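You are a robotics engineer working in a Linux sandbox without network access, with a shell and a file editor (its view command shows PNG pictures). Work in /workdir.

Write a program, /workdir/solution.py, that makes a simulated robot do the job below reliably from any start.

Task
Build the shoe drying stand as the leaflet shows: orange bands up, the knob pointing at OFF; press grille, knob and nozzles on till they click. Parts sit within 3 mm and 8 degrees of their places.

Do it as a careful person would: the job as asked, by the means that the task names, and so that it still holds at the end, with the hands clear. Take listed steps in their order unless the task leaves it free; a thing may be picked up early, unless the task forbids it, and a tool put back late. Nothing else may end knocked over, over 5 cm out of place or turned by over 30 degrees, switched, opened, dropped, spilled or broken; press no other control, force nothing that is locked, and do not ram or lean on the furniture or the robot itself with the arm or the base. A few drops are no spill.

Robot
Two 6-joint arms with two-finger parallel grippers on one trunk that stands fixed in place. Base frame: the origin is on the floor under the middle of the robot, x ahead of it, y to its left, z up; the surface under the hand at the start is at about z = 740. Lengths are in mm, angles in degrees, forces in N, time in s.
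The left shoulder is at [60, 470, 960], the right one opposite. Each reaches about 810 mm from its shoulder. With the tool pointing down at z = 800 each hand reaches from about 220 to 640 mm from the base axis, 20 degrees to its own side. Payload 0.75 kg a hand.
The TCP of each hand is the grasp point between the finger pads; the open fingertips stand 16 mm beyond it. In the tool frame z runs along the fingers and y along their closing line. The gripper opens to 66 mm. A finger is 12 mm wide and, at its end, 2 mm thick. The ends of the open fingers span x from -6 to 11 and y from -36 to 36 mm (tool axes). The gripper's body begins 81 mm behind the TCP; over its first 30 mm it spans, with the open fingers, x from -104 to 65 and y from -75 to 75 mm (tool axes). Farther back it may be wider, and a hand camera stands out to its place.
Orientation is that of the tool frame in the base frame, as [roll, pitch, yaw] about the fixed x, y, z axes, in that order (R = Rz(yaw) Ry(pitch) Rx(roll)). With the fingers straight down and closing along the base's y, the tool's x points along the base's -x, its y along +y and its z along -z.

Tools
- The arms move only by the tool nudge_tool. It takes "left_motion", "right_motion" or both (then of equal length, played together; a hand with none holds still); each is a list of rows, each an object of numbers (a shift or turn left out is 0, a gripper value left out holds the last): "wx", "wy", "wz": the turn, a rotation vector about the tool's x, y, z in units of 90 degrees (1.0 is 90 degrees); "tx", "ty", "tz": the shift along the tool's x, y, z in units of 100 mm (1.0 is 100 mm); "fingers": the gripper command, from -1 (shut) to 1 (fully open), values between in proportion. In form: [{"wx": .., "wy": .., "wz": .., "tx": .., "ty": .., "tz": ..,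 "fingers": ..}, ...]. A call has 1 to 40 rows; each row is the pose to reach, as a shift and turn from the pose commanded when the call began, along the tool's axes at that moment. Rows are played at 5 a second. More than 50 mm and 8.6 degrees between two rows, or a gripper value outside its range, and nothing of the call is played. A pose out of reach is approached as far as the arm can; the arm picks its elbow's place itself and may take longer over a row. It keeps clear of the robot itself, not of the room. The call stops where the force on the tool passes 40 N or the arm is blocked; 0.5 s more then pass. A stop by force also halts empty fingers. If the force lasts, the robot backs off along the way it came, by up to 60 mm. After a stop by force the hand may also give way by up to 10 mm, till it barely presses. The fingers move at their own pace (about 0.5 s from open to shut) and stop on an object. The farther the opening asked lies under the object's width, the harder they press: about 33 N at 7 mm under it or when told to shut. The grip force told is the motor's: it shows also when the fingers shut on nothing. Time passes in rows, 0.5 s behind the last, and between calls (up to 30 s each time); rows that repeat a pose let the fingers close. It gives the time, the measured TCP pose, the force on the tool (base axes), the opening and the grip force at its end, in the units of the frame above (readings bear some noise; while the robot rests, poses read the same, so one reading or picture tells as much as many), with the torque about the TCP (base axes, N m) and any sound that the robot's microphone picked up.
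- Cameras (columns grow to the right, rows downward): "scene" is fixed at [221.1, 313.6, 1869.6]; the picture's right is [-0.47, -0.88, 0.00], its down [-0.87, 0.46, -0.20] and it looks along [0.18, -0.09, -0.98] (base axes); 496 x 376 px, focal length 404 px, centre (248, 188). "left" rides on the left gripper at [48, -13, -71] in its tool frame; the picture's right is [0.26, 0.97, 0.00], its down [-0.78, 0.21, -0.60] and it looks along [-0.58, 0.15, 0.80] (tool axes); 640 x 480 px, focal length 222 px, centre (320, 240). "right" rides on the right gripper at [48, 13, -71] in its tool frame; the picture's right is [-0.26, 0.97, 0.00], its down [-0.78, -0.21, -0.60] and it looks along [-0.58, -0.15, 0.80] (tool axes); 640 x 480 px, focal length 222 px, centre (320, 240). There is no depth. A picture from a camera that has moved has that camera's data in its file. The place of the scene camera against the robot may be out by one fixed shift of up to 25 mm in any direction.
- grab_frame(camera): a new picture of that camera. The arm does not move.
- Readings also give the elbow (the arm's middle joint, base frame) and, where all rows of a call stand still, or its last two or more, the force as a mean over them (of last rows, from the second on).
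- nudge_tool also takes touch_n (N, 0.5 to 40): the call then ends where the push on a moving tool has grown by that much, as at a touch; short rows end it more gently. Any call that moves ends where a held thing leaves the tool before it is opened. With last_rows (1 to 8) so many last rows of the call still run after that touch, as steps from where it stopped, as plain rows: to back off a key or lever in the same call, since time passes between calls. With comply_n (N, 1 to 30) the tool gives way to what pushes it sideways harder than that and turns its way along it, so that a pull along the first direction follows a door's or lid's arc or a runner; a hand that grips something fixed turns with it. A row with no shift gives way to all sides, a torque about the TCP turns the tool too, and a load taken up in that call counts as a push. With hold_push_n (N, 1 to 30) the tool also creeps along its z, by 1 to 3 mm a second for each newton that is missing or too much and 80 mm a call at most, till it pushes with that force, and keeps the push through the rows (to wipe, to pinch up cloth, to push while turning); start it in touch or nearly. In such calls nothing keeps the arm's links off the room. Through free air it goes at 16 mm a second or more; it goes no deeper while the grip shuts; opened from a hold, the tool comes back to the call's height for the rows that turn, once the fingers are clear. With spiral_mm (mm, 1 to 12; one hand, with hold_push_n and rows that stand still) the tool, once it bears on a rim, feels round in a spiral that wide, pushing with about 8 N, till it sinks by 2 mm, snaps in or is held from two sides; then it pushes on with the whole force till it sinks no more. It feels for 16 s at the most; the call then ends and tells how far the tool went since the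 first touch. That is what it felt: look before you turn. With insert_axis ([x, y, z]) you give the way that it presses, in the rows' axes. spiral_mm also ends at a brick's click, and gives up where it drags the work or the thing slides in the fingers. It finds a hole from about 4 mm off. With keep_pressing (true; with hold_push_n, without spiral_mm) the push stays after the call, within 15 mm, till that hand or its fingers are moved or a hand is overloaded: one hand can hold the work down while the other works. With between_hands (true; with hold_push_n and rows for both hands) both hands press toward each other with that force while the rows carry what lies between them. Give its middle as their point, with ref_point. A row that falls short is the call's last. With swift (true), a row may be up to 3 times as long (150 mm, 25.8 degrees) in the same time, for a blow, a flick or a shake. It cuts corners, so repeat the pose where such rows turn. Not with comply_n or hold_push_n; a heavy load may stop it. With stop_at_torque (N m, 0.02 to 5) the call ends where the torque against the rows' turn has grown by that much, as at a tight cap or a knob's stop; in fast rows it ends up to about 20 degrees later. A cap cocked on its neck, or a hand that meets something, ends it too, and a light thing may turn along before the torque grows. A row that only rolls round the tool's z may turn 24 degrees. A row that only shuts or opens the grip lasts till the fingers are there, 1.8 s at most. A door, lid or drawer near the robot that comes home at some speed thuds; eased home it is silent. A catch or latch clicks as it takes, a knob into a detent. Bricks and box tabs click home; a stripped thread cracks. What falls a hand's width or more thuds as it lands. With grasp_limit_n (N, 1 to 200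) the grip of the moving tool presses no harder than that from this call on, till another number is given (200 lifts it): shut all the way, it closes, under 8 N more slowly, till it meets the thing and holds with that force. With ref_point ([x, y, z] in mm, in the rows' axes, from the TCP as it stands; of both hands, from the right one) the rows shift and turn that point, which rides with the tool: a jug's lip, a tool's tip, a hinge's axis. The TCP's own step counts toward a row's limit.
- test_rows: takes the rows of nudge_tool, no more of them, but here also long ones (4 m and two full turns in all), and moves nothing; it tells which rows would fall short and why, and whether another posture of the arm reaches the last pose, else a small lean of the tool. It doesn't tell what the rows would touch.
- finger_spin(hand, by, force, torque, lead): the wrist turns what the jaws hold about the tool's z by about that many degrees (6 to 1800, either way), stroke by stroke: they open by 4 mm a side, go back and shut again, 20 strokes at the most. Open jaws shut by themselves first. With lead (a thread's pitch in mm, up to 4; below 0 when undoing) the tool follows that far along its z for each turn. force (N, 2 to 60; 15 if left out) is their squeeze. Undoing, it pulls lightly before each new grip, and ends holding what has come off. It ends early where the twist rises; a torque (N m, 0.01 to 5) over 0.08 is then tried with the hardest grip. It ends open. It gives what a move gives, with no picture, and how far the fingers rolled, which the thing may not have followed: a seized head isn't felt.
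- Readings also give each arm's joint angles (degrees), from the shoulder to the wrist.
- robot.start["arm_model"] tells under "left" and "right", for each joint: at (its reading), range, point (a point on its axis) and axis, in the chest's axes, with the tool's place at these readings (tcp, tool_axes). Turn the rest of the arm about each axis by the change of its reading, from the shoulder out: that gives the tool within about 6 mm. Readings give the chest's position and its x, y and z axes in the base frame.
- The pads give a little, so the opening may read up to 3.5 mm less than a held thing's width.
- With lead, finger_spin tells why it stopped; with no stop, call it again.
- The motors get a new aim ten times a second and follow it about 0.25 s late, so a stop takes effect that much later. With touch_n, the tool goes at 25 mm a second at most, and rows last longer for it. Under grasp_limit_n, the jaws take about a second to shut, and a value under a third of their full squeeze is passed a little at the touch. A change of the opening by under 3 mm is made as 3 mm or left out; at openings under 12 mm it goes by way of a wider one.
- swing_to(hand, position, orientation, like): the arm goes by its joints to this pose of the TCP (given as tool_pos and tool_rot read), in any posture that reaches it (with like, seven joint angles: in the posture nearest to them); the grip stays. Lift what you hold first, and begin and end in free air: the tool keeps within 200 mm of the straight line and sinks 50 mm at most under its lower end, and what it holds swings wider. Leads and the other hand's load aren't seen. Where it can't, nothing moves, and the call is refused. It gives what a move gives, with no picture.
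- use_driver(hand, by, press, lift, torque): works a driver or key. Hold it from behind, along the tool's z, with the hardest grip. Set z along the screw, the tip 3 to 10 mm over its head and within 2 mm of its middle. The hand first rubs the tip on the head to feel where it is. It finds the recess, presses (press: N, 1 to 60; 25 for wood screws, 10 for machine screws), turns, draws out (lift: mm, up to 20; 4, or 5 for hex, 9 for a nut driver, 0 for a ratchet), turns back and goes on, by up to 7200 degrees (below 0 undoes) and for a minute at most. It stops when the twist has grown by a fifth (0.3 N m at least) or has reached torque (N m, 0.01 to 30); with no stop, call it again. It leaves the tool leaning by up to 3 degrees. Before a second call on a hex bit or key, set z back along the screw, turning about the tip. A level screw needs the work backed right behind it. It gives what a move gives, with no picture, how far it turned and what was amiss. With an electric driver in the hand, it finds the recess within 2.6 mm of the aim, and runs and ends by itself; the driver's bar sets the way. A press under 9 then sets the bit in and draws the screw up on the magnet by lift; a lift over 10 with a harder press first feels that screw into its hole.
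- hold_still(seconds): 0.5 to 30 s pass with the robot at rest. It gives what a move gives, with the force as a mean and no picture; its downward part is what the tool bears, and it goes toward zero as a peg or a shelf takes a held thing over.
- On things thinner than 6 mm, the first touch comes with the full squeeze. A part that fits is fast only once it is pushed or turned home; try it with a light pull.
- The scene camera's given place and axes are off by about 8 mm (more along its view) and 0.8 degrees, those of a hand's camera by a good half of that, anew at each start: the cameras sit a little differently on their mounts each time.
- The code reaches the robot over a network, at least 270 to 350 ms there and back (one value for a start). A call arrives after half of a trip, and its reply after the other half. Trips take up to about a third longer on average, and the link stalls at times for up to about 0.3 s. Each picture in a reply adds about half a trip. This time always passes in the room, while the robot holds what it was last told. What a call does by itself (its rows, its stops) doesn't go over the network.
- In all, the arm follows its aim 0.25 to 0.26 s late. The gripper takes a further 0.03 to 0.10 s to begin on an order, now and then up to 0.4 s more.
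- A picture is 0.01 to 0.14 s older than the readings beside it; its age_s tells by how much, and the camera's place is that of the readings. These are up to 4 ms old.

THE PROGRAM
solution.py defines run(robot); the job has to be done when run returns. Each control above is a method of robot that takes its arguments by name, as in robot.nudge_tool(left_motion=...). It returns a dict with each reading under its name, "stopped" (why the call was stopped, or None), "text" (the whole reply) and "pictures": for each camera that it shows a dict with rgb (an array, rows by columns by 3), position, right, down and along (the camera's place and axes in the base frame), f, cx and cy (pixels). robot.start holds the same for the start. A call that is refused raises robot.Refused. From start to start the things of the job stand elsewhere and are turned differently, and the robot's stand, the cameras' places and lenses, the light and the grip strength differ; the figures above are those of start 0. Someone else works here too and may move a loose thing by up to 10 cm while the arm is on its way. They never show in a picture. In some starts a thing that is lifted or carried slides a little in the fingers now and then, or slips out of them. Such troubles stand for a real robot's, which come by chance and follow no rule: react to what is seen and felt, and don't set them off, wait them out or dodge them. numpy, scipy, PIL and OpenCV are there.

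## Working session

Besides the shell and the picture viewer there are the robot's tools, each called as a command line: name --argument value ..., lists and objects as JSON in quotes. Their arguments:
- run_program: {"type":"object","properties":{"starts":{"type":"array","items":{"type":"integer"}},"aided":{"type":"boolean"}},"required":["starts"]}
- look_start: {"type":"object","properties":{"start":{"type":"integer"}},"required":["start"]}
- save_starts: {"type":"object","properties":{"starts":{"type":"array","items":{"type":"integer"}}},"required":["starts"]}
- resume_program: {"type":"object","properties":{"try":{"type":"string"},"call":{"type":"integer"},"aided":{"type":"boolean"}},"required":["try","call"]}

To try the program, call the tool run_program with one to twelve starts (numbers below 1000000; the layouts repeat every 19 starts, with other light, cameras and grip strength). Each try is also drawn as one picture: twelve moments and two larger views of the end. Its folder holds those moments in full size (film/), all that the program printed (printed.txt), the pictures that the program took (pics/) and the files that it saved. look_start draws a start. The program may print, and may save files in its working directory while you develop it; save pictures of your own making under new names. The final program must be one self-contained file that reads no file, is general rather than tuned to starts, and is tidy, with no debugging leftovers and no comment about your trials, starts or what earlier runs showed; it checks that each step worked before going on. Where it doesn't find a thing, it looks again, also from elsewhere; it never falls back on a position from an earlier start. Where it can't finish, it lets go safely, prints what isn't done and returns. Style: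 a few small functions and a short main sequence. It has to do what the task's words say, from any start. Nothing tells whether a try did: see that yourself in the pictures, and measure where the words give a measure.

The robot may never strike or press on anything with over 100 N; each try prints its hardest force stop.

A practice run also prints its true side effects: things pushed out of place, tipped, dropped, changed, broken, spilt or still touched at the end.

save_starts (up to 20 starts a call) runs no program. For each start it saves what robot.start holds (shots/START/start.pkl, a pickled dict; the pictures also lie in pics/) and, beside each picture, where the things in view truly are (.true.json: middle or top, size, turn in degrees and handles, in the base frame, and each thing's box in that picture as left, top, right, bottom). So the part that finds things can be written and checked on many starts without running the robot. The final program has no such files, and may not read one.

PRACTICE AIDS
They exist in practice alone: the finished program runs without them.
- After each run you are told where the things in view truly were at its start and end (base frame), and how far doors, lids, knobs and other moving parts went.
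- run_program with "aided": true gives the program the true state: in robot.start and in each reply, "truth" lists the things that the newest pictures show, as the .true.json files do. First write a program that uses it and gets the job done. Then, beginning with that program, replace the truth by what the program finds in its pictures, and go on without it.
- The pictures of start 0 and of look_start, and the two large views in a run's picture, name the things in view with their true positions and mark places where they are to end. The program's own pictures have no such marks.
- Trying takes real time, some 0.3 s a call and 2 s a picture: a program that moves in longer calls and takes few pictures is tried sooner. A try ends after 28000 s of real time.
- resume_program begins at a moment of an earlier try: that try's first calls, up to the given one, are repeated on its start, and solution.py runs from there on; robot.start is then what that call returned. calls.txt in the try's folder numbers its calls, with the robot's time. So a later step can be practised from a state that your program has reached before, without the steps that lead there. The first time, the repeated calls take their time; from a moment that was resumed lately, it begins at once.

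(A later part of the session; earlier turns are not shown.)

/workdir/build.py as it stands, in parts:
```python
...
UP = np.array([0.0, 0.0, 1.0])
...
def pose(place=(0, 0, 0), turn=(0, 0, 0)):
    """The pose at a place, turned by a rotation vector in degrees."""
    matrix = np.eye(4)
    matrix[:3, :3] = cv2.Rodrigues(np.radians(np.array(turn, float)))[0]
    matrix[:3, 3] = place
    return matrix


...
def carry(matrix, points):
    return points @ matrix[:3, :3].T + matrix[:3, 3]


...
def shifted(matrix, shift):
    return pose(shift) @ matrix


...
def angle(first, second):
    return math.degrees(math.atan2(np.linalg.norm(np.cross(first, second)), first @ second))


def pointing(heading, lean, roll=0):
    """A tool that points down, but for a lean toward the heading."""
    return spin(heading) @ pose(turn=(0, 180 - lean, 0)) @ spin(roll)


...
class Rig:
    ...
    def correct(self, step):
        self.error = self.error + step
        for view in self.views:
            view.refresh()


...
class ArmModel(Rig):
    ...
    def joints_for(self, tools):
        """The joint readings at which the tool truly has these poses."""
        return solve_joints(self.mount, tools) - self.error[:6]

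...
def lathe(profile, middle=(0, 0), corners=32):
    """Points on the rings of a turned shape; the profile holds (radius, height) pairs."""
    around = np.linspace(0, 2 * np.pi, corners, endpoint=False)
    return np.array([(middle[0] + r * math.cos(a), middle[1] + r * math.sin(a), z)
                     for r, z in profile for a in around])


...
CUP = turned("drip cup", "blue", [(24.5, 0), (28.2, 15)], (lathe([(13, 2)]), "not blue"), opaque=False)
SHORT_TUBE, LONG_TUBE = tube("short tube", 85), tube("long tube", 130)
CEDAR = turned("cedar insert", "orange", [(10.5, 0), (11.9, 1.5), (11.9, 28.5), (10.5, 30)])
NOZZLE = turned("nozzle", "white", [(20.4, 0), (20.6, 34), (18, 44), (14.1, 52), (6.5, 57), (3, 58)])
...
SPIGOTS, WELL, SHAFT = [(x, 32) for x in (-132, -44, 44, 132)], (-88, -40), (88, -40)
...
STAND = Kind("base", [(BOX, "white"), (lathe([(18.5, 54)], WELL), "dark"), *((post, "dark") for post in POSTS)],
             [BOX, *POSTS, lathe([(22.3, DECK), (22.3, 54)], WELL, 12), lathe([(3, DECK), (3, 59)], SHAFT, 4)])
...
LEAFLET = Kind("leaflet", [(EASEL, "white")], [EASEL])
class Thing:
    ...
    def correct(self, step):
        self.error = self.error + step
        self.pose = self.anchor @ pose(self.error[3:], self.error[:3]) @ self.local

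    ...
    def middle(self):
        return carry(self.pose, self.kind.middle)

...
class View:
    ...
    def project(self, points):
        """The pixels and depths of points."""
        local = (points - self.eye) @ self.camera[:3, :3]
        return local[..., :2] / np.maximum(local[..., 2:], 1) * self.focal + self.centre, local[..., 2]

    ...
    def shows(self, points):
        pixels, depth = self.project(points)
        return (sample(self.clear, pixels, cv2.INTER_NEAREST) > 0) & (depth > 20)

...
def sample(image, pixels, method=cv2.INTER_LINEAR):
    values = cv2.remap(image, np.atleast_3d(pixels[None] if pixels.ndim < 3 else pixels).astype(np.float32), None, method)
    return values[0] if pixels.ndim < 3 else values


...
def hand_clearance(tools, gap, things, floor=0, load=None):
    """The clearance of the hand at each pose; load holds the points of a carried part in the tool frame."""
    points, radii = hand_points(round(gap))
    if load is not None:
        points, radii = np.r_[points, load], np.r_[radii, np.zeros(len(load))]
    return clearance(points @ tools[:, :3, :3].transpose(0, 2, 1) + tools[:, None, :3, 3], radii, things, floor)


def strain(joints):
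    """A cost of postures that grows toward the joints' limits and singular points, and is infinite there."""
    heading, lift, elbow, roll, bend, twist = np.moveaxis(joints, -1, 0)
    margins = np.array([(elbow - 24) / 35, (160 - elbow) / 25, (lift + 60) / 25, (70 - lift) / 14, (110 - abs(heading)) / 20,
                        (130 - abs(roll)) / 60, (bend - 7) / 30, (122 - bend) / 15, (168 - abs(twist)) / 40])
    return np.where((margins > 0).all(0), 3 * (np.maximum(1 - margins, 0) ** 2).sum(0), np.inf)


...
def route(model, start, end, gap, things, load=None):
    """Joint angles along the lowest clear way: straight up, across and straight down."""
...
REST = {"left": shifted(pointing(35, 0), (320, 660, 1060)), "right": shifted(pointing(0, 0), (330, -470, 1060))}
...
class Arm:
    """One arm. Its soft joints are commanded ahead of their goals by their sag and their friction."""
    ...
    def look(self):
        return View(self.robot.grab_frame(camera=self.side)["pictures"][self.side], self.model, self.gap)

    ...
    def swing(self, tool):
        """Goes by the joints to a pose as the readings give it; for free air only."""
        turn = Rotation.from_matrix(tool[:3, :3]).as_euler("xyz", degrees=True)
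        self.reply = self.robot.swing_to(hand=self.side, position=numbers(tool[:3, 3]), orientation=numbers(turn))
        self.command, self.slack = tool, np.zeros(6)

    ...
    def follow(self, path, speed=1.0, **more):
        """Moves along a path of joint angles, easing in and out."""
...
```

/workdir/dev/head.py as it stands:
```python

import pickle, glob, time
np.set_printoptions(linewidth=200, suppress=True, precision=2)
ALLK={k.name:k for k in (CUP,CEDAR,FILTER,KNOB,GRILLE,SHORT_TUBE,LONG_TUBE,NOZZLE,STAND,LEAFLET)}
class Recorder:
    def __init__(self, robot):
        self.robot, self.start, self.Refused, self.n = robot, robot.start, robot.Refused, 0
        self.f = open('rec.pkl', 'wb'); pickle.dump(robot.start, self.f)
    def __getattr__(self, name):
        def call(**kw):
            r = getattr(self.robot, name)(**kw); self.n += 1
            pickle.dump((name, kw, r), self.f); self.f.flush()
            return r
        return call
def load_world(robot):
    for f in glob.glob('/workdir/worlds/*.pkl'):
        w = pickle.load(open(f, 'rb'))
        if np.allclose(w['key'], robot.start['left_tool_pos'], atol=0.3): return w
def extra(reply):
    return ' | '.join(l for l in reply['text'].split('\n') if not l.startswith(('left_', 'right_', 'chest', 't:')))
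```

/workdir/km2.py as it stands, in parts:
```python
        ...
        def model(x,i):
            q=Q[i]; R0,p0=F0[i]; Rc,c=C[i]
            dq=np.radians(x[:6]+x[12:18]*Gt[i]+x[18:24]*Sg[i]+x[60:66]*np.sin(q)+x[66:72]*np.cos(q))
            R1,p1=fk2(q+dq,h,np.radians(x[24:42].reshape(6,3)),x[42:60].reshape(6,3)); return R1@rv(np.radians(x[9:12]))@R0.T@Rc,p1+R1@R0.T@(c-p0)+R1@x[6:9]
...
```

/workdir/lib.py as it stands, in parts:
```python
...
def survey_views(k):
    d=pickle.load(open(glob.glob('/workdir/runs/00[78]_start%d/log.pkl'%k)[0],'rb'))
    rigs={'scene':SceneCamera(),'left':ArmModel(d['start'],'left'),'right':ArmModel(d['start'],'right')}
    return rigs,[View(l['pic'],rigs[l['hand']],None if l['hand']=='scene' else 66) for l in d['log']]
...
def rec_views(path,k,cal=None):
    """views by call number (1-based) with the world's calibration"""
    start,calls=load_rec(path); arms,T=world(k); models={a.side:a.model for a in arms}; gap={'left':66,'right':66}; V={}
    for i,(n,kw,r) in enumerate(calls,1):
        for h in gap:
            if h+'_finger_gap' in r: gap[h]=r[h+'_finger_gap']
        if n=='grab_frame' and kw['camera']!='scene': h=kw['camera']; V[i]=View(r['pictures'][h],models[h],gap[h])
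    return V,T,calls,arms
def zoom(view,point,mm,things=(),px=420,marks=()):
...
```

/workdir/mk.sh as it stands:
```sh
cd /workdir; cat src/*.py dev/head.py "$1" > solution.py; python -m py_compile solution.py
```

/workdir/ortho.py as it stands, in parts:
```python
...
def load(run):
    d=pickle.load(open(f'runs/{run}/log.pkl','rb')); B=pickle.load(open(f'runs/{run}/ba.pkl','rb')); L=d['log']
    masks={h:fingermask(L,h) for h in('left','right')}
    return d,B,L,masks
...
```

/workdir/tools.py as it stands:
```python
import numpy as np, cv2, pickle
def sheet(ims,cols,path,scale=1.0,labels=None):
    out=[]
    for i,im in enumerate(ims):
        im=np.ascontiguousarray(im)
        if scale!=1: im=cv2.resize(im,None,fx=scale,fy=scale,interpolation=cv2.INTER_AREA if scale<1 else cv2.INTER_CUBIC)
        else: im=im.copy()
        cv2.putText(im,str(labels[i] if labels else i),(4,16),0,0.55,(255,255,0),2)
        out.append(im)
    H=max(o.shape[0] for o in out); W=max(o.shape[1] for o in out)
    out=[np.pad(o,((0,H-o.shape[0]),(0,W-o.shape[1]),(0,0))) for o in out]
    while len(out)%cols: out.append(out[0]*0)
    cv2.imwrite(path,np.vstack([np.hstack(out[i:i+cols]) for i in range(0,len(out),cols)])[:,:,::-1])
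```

```bash
cd /workdir
cat > t10.py <<'EOF'
from lib import *
V,T,calls,arms=rec_views('009',0); st=[t for t in T if t.kind is STAND][0]
ims=[];lab=[]
tube=Thing(SHORT_TUBE,st.pose@pose((*SPIGOTS[0],49.5))); ced=Thing(CEDAR,st.pose@pose((*SPIGOTS[0],119.7))); cup=Thing(CUP,st.pose@pose((*SPIGOTS[0],45.5)))
for i in (105,116,123): 
    ims.append(zoom(V[i],tube.middle+UP*20,45,[tube,cup]+[ced]*(i>120),px=600)); lab.append(i)
noz=Thing(NOZZLE,st.pose@pose((*SPIGOTS[0],129)))
for i in (133,139,142): 
    ims.append(zoom(V[i],noz.middle,50,[st,cup,noz],px=600)); lab.append(i)
sheet(ims,3,'v/a.png',1,lab)
EOF
python t10.py
```

```text
(no output)
```

View /workdir/v/a.png

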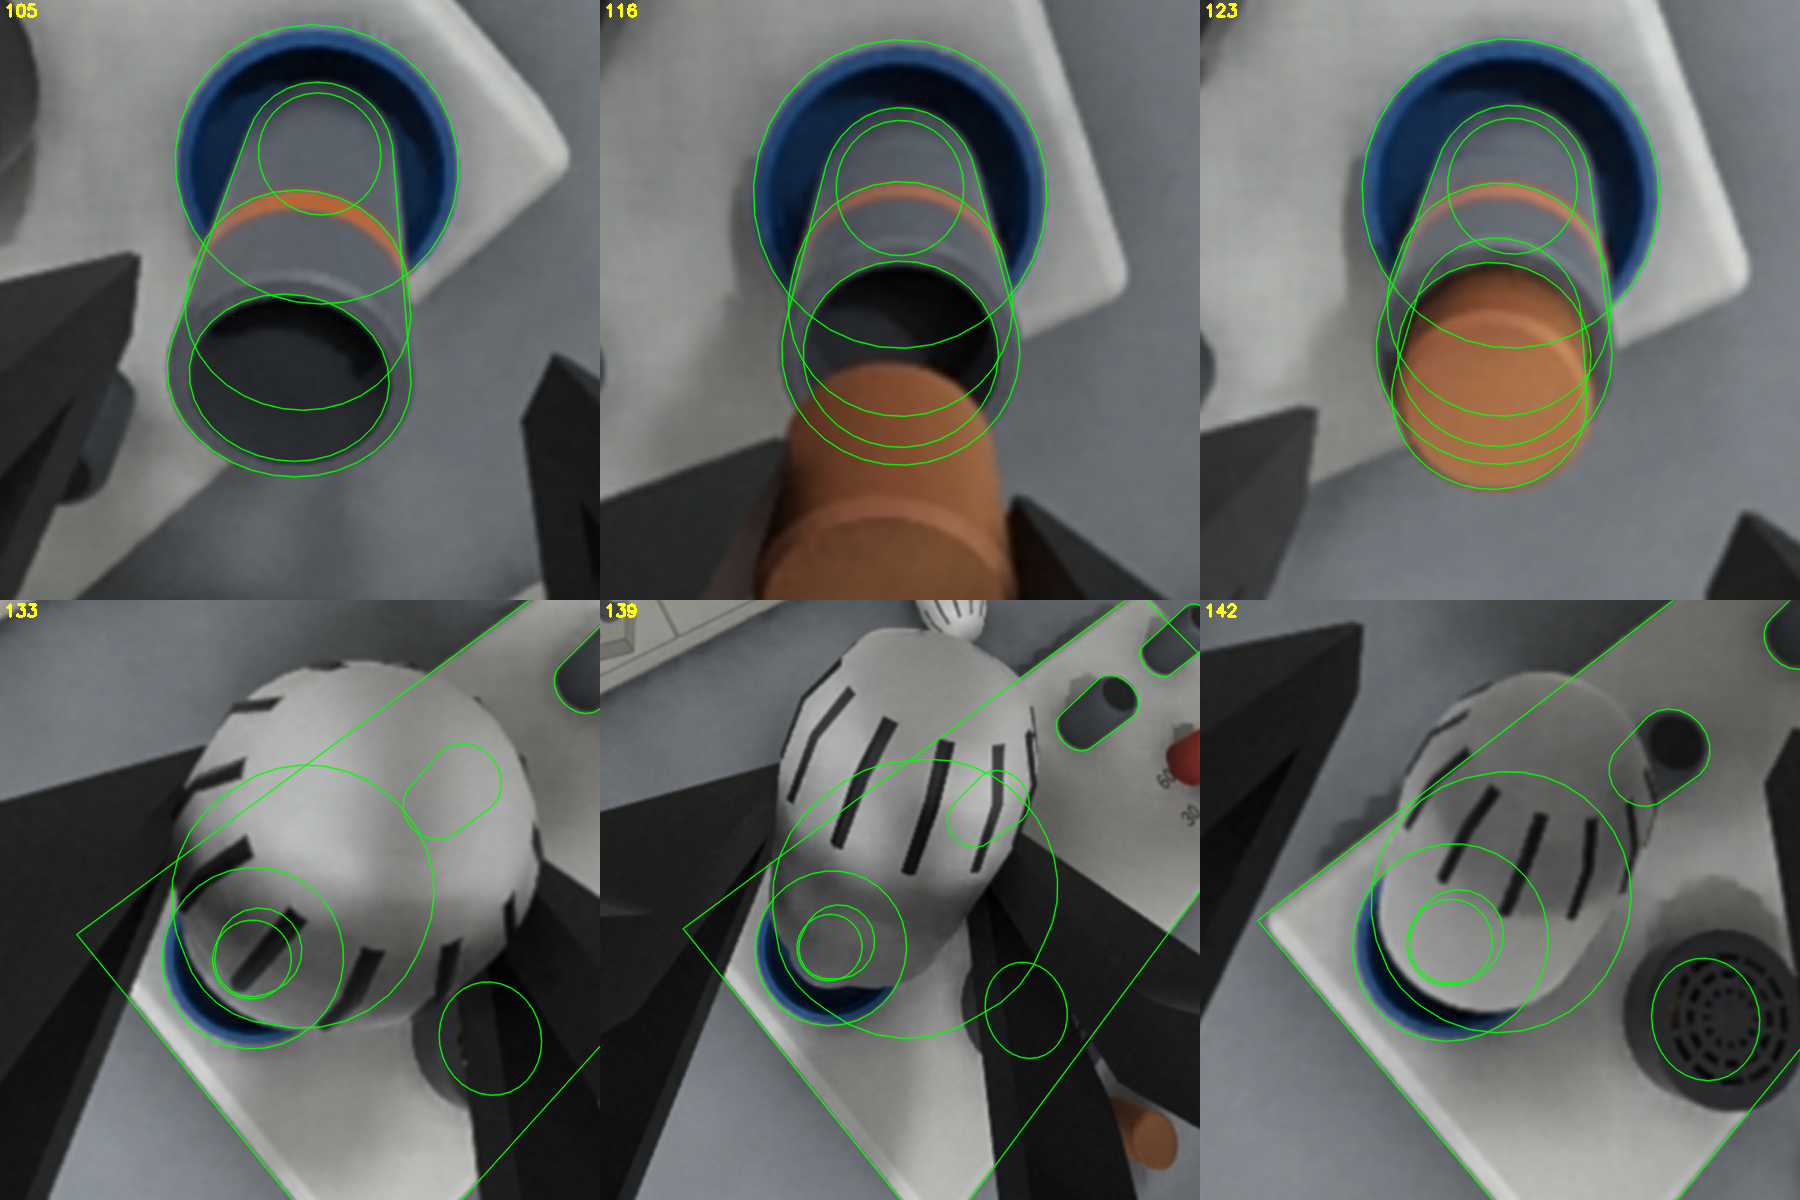

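```bash
cd /workdir && cat t8.py; cat > t10.py <<'EOF'
from lib import *
V,T,calls,arms=rec_views('009',0); st=[t for t in T if t.kind is STAND][0]
ims=[];lab=[]
tube=Thing(SHORT_TUBE,st.pose@pose((*SPIGOTS[0],49.5)))
t0=min((t for t in T if t.kind is SHORT_TUBE),key=lambda t:math.dist(t.middle[:2],(461,715)))
for i,t in ((87,t0),(105,tube),(116,tube)): 
    V[i].rgb=V[i].rgb*2.5
    ims.append(zoom(V[i],carry(t.pose,UP*80),22,px=450,marks=[carry(t.pose,lathe([(12.5,85-d)])) for d in (0,15,30)])); lab.append(i)
C=[]
for k in range(6):
    rigs,W=survey_views(k); w=pickle.load(open(f'worlds/{k}.pkl','rb'))
    for h in('left','right'): rigs[h].correct(w['cal'][h])
    for n,P in w['things']:
        if n=='nozzle':
            for v in W[1:]:
                d=v.eye-P[:3,3]
                if v.shows(P[None,:3,3])[0]: C.append((angle(d,-P[:3,2])+np.linalg.norm(d)/10,v,P))
C.sort(key=lambda c:c[0])
for c,v,P in C[:5]: ims.append(zoom(v,P[:3,3],30,px=450,marks=[carry(P,lathe([(16,0)]))])); lab.append(int(c))
sheet(ims,4,'v/a.png',1,lab)
EOF
python t10.py
```

```text
from lib import *
from scipy.optimize import linear_sum_assignment
for k in map(int,sys.argv[1:]):
    arms,T=world(k); stand=[t for t in T if t.kind is STAND][0]; t0=time.time()
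    hull=faces(np.array([t.middle[:2] for t in T if t.kind is not LEAFLET]))
    G=grid((300,640),(-330,700),30,0).reshape(-1,3); spots=G[(G[:,:2]@hull[:,:2].T+hull[:,2]).max(1)<25]
    S=lambda xy,z,yaw=0: stand.pose@pose((*xy,z),(0,0,yaw))
    tops=[DECK+2+h for h in(85,85,130,130)]
    steps=[(FILTER,[S(WELL,DECK)]),(GRILLE,[S(WELL,DECK)]),(KNOB,[S(SHAFT,DECK,-90)]),(CUP,[S(p,DECK) for p in SPIGOTS]),(SHORT_TUBE,[S(p,DECK+2) for p in SPIGOTS[:2]]),(LONG_TUBE,[S(p,DECK+2) for p in SPIGOTS[2:]]),
      (CEDAR,[S(p,z-10) for p,z in zip(SPIGOTS,tops)]),(NOZZLE,[S(p,z-20) for p,z in zip(SPIGOTS,tops)])]
    out=[]; n=0
    for kind,seats in steps:
        parts=[t for t in T if t.kind is kind]
        I,J=linear_sum_assignment([[math.dist(s[:2,3],p.middle[:2])**2 for p in parts] for s in seats]); o=kind.name[:3]+':'
        for i,j in zip(I,J):
            part=parts[j]; others=[t for t in T if t is not part]
            for rep in range(3):
                try:
                    m,cost,pick,drop=plan(arms,part,shifted(seats[i],UP*8),others,spots); n+=1
                    o+=' %s%d%s(%.1f)'%(m.arm.side[0],LEANS[pick[2]],'' if m.final else '>',cost)
                    a=part.pose@m.grasp; b=m.goal@m.grasp
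                    route(m.arm.model,REST[m.arm.side],shifted(a,UP*HOVER),66,T)
                    route(m.arm.model,a,shifted(b,UP*45),2*kind.radius,others,carry(inverse(m.grasp),kind.corners))
                except Trouble as e:
                    o+=' !!'; print('  ',k,kind.name,e,part.middle[:2],'yaw',np.degrees(np.arctan2(part.pose[1,2],part.pose[0,2])).round(),'pick',hold_costs(arms,kind,part.pose).min((1,2,3,4)),hold_costs(arms,kind,part.pose,others).min((1,2,3,4)),'seat',seats[i][:2,3],hold_costs(arms,kind,shifted(seats[i],UP*8),others).min((1,2,3,4)),len(spots),'near',sorted((round(float(t.distance(carry(part.pose,kind.corners)).min())),t.kind.name) for t in others)[:2]); break
                part.put(m.goal)
                if m.final: break
            part.put(seats[i] if kind is not CEDAR else shifted(seats[i],-40*UP))
        out.append(o)
    if '-v' in os.environ.get('V',''): print(k,n,'%.0fs'%(time.time()-t0),' | '.join(out),flush=True)
```

View /workdir/v/a.png

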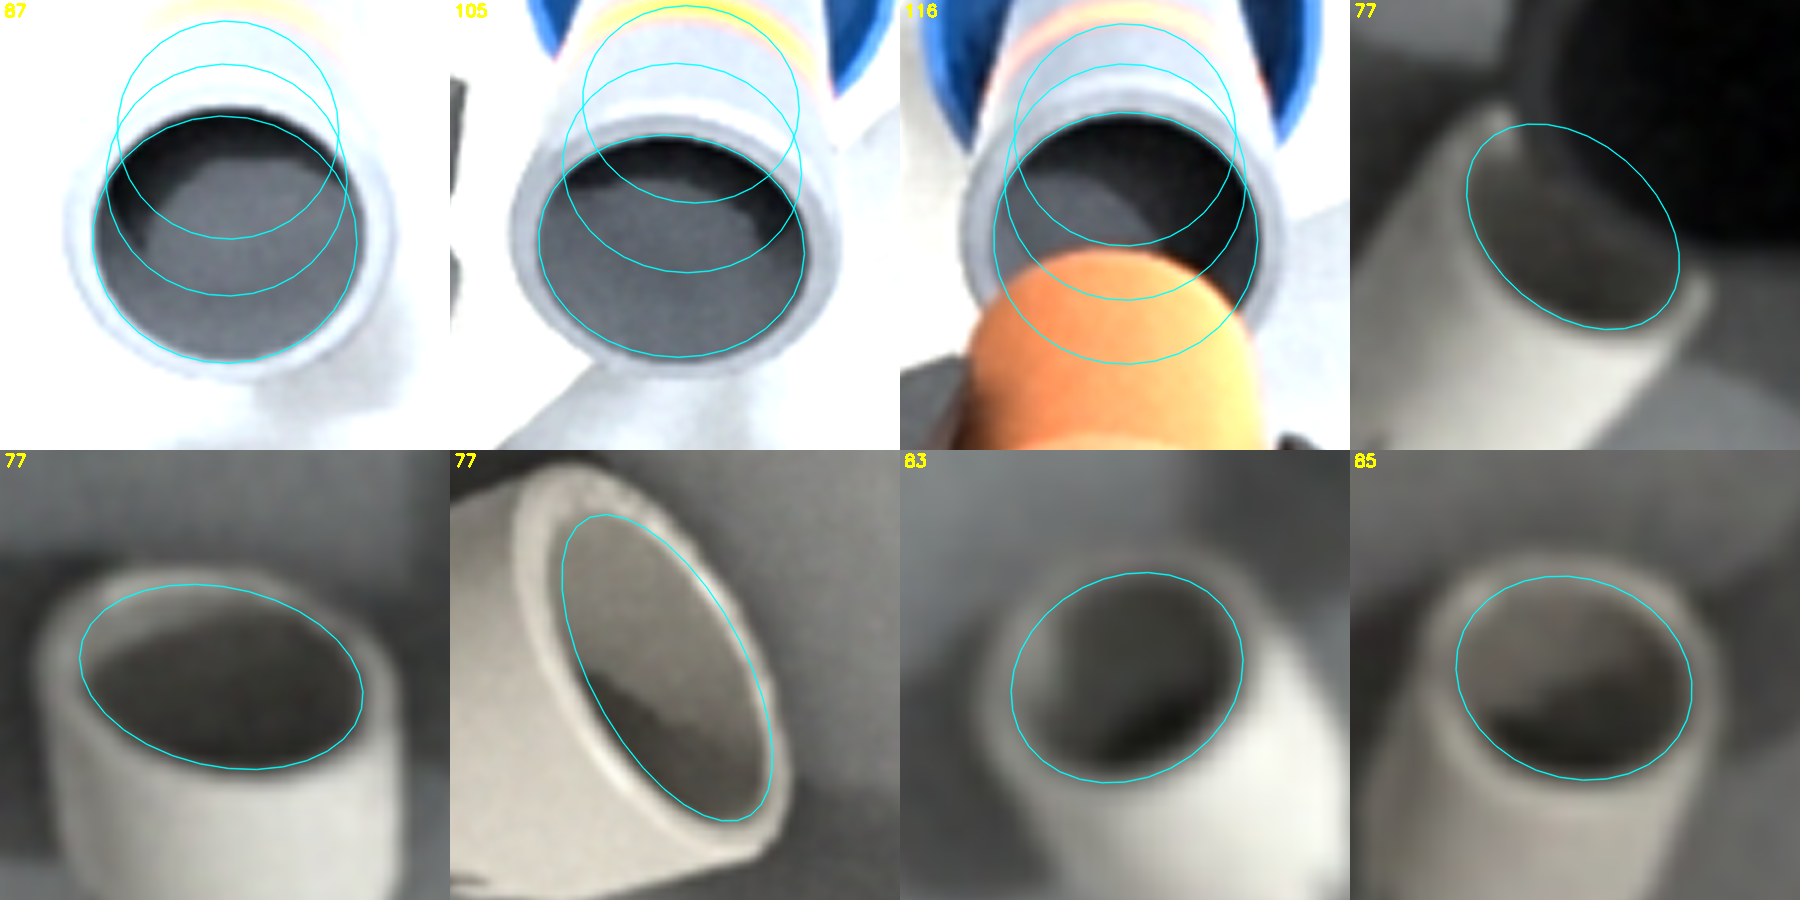

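```bash
cd /workdir && cat > dev/e3.py <<'EOF'
def run(robot):
    robot = Recorder(robot); w = load_world(robot); arms = [Arm(robot, h) for h in ('left', 'right')]
    for a in arms: a.model.correct(w['cal'][a.side])
    T = [Thing(ALLK[n], P) for n, P in w['things']]; stand = [t for t in T if t.kind is STAND][0]; leaf = [t for t in T if t.kind is LEAFLET][0]
    for a in arms[::-1]: a.swing(REST[a.side])
    arm = arms[0]
    def view_from(eye, leans, headings):
        best = (-99, None)
        for lean in leans:
            for h in headings:
                for roll in (0, 180):
                    tool = pointing(h, lean, roll); tool = shifted(tool, eye - (tool @ arm.model.lens)[:3, 3])
                    s = strain(arm.model.joints_for(tool[None]))[0]; c = hand_clearance(tool[None], 66, T)[0]
                    if c > 12 and -s > best[0]: best = (-s, tool)
        print(best[0])
        if best[1] is not None:
            arm.follow(route(arm.model, arm.tool, best[1], 66, T)); arm.look()
    t0 = min((t for t in T if t.kind is SHORT_TUBE), key=lambda t: math.dist(t.middle[:2], (461, 715)))
    t1 = min((t for t in T if t.kind is LONG_TUBE), key=lambda t: math.dist(t.middle[:2], (297, 418)))
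    for t in (t0, t1):
        for d in ((0, 0, 45), (6, 0, 45)): view_from(carry(t.pose, UP * t.kind.height) + d, [0], range(0, 360, 20))
    view_from(carry(stand.pose, np.array([*SHAFT, 115.])), [0], range(0, 360, 20))
    for x, s in ((-160, 60), (-60, 50), (140, 110), (40, 110), (150, 40), (140, 190)):
        p = carry(leaf.pose, np.array([x, s * 0.5, s * 0.866])); n = leaf.pose[:3, :3] @ np.array([0, -0.866, 0.5])
        view_from(p + n * 110, [30, 40, 50, 60], range(-30, 31, 10))
    arm.follow(route(arm.model, arm.tool, REST['left'], 66, T))
EOF
bash mk.sh dev/e3.py
```

```text
(no output)
```

run_program --starts '[0]'

```text
start 0: the program ran to its end; ended at 65 s after 24 calls; force stops 0; side effects: none; picture: runs/011_start0/film.png
truly, at the start (base frame, mm): drying stand base middle [464.0, 271.0, 778.0], turned -91.0 degrees; drip cup middle [362.0, 513.0, 747.0], turned -163.0 degrees; short air tube middle [328.0, 55.0, 782.0], turned -122.0 degrees; cedar insert middle [317.0, 586.0, 755.0], turned -146.0 degrees; drip cup middle [264.0, -45.0, 747.0], turned 151.0 degrees; short air tube middle [461.0, 715.0, 782.0], turned -129.0 degrees; cedar insert middle [577.0, 652.0, 755.0], turned -171.0 degrees; drip cup middle [266.0, 684.0, 747.0], turned -121.0 degrees; long air tube middle [427.0, -91.0, 805.0], turned 32.0 degrees; cedar insert middle [331.0, 346.0, 755.0], turned 2.0 degrees; drip cup middle [274.0, -132.0, 747.0], turned 106.0 degrees; long air tube middle [297.0, 418.0, 805.0], turned -107.0 degrees; cedar insert middle [608.0, -75.0, 755.0], turned 172.0 degrees; air filter middle [600.0, 80.0, 749.0], turned -178.0 degrees; air nozzle middle [342.0, 739.0, 761.0], turned 91.0 degrees; air nozzle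 middle [481.0, 612.0, 761.0], turned 152.0 degrees
truly, at the end (base frame, mm): drying stand base middle [464.0, 271.0, 778.0], turned -91.0 degrees; drip cup middle [362.0, 513.0, 747.0], turned -163.0 degrees; short air tube middle [328.0, 55.0, 782.0], turned -122.0 degrees; cedar insert middle [317.0, 586.0, 755.0], turned -146.0 degrees; drip cup middle [264.0, -45.0, 747.0], turned 151.0 degrees; short air tube middle [461.0, 715.0, 782.0], turned -129.0 degrees; cedar insert middle [577.0, 652.0, 755.0], turned -171.0 degrees; drip cup middle [266.0, 684.0, 747.0], turned -121.0 degrees; long air tube middle [427.0, -91.0, 805.0], turned 32.0 degrees; cedar insert middle [331.0, 346.0, 755.0], turned 2.0 degrees; drip cup middle [274.0, -132.0, 747.0], turned 106.0 degrees; long air tube middle [297.0, 418.0, 805.0], turned -107.0 degrees; cedar insert middle [608.0, -75.0, 755.0], turned 172.0 degrees; air filter middle [600.0, 80.0, 749.0], turned -178.0 degrees; air nozzle middle [342.0, 739.0, 761.0], turned 91.0 degrees; air nozzle middle [481.0, 612.0, 761.0], turned 152.0 degrees
-0.0
-0.0
-0.0
-0.0
-99
-0.07954443168475847
-0.0
-0.9740751675512317
-0.0
-0.5768891618660721
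-1.3007399470830654
```

```bash
cd /workdir && cat > t10.py <<'EOF'
from lib import *
V,T,calls,arms=rec_views('011',0); st=[t for t in T if t.kind is STAND][0]; leaf=[t for t in T if t.kind is LEAFLET][0]
print(list(V)); W=list(V.values())
t0=min((t for t in T if t.kind is SHORT_TUBE),key=lambda t:math.dist(t.middle[:2],(461,715)))
t1=min((t for t in T if t.kind is LONG_TUBE),key=lambda t:math.dist(t.middle[:2],(297,418)))
ims=[]
for v,t in zip(W,(t0,t0,t1,t1)):
    v.rgb=v.rgb*2; h=t.kind.height
    ims.append(zoom(v,carry(t.pose,UP*h),24,px=450,marks=[carry(t.pose,lathe([(12.5,h-d)])) for d in (15,)]))
sheet(ims,4,'v/a.png')
def rect(v,x0,x1,s0,s1,k=5):
    x,s=np.meshgrid(np.arange(x0,x1,1/k),np.arange(s1,s0,-1/k)); P=carry(leaf.pose,np.dstack([x,s*.5,s*.866]))
    return np.clip(sample(v.rgb,v.project(P)[0],cv2.INTER_CUBIC)*1.3,0,255).astype(np.uint8)
sheet([rect(W[4],-205,-90,5,105,7),rect(W[5],-115,10,5,105,7),rect(W[6],90,205,80,180,7),rect(W[7],-10,110,80,180,7)],2,'v/b.png')
EOF
python t10.py
```

```text
[4, 6, 8, 10, 12, 14, 16, 18, 20, 22]
```

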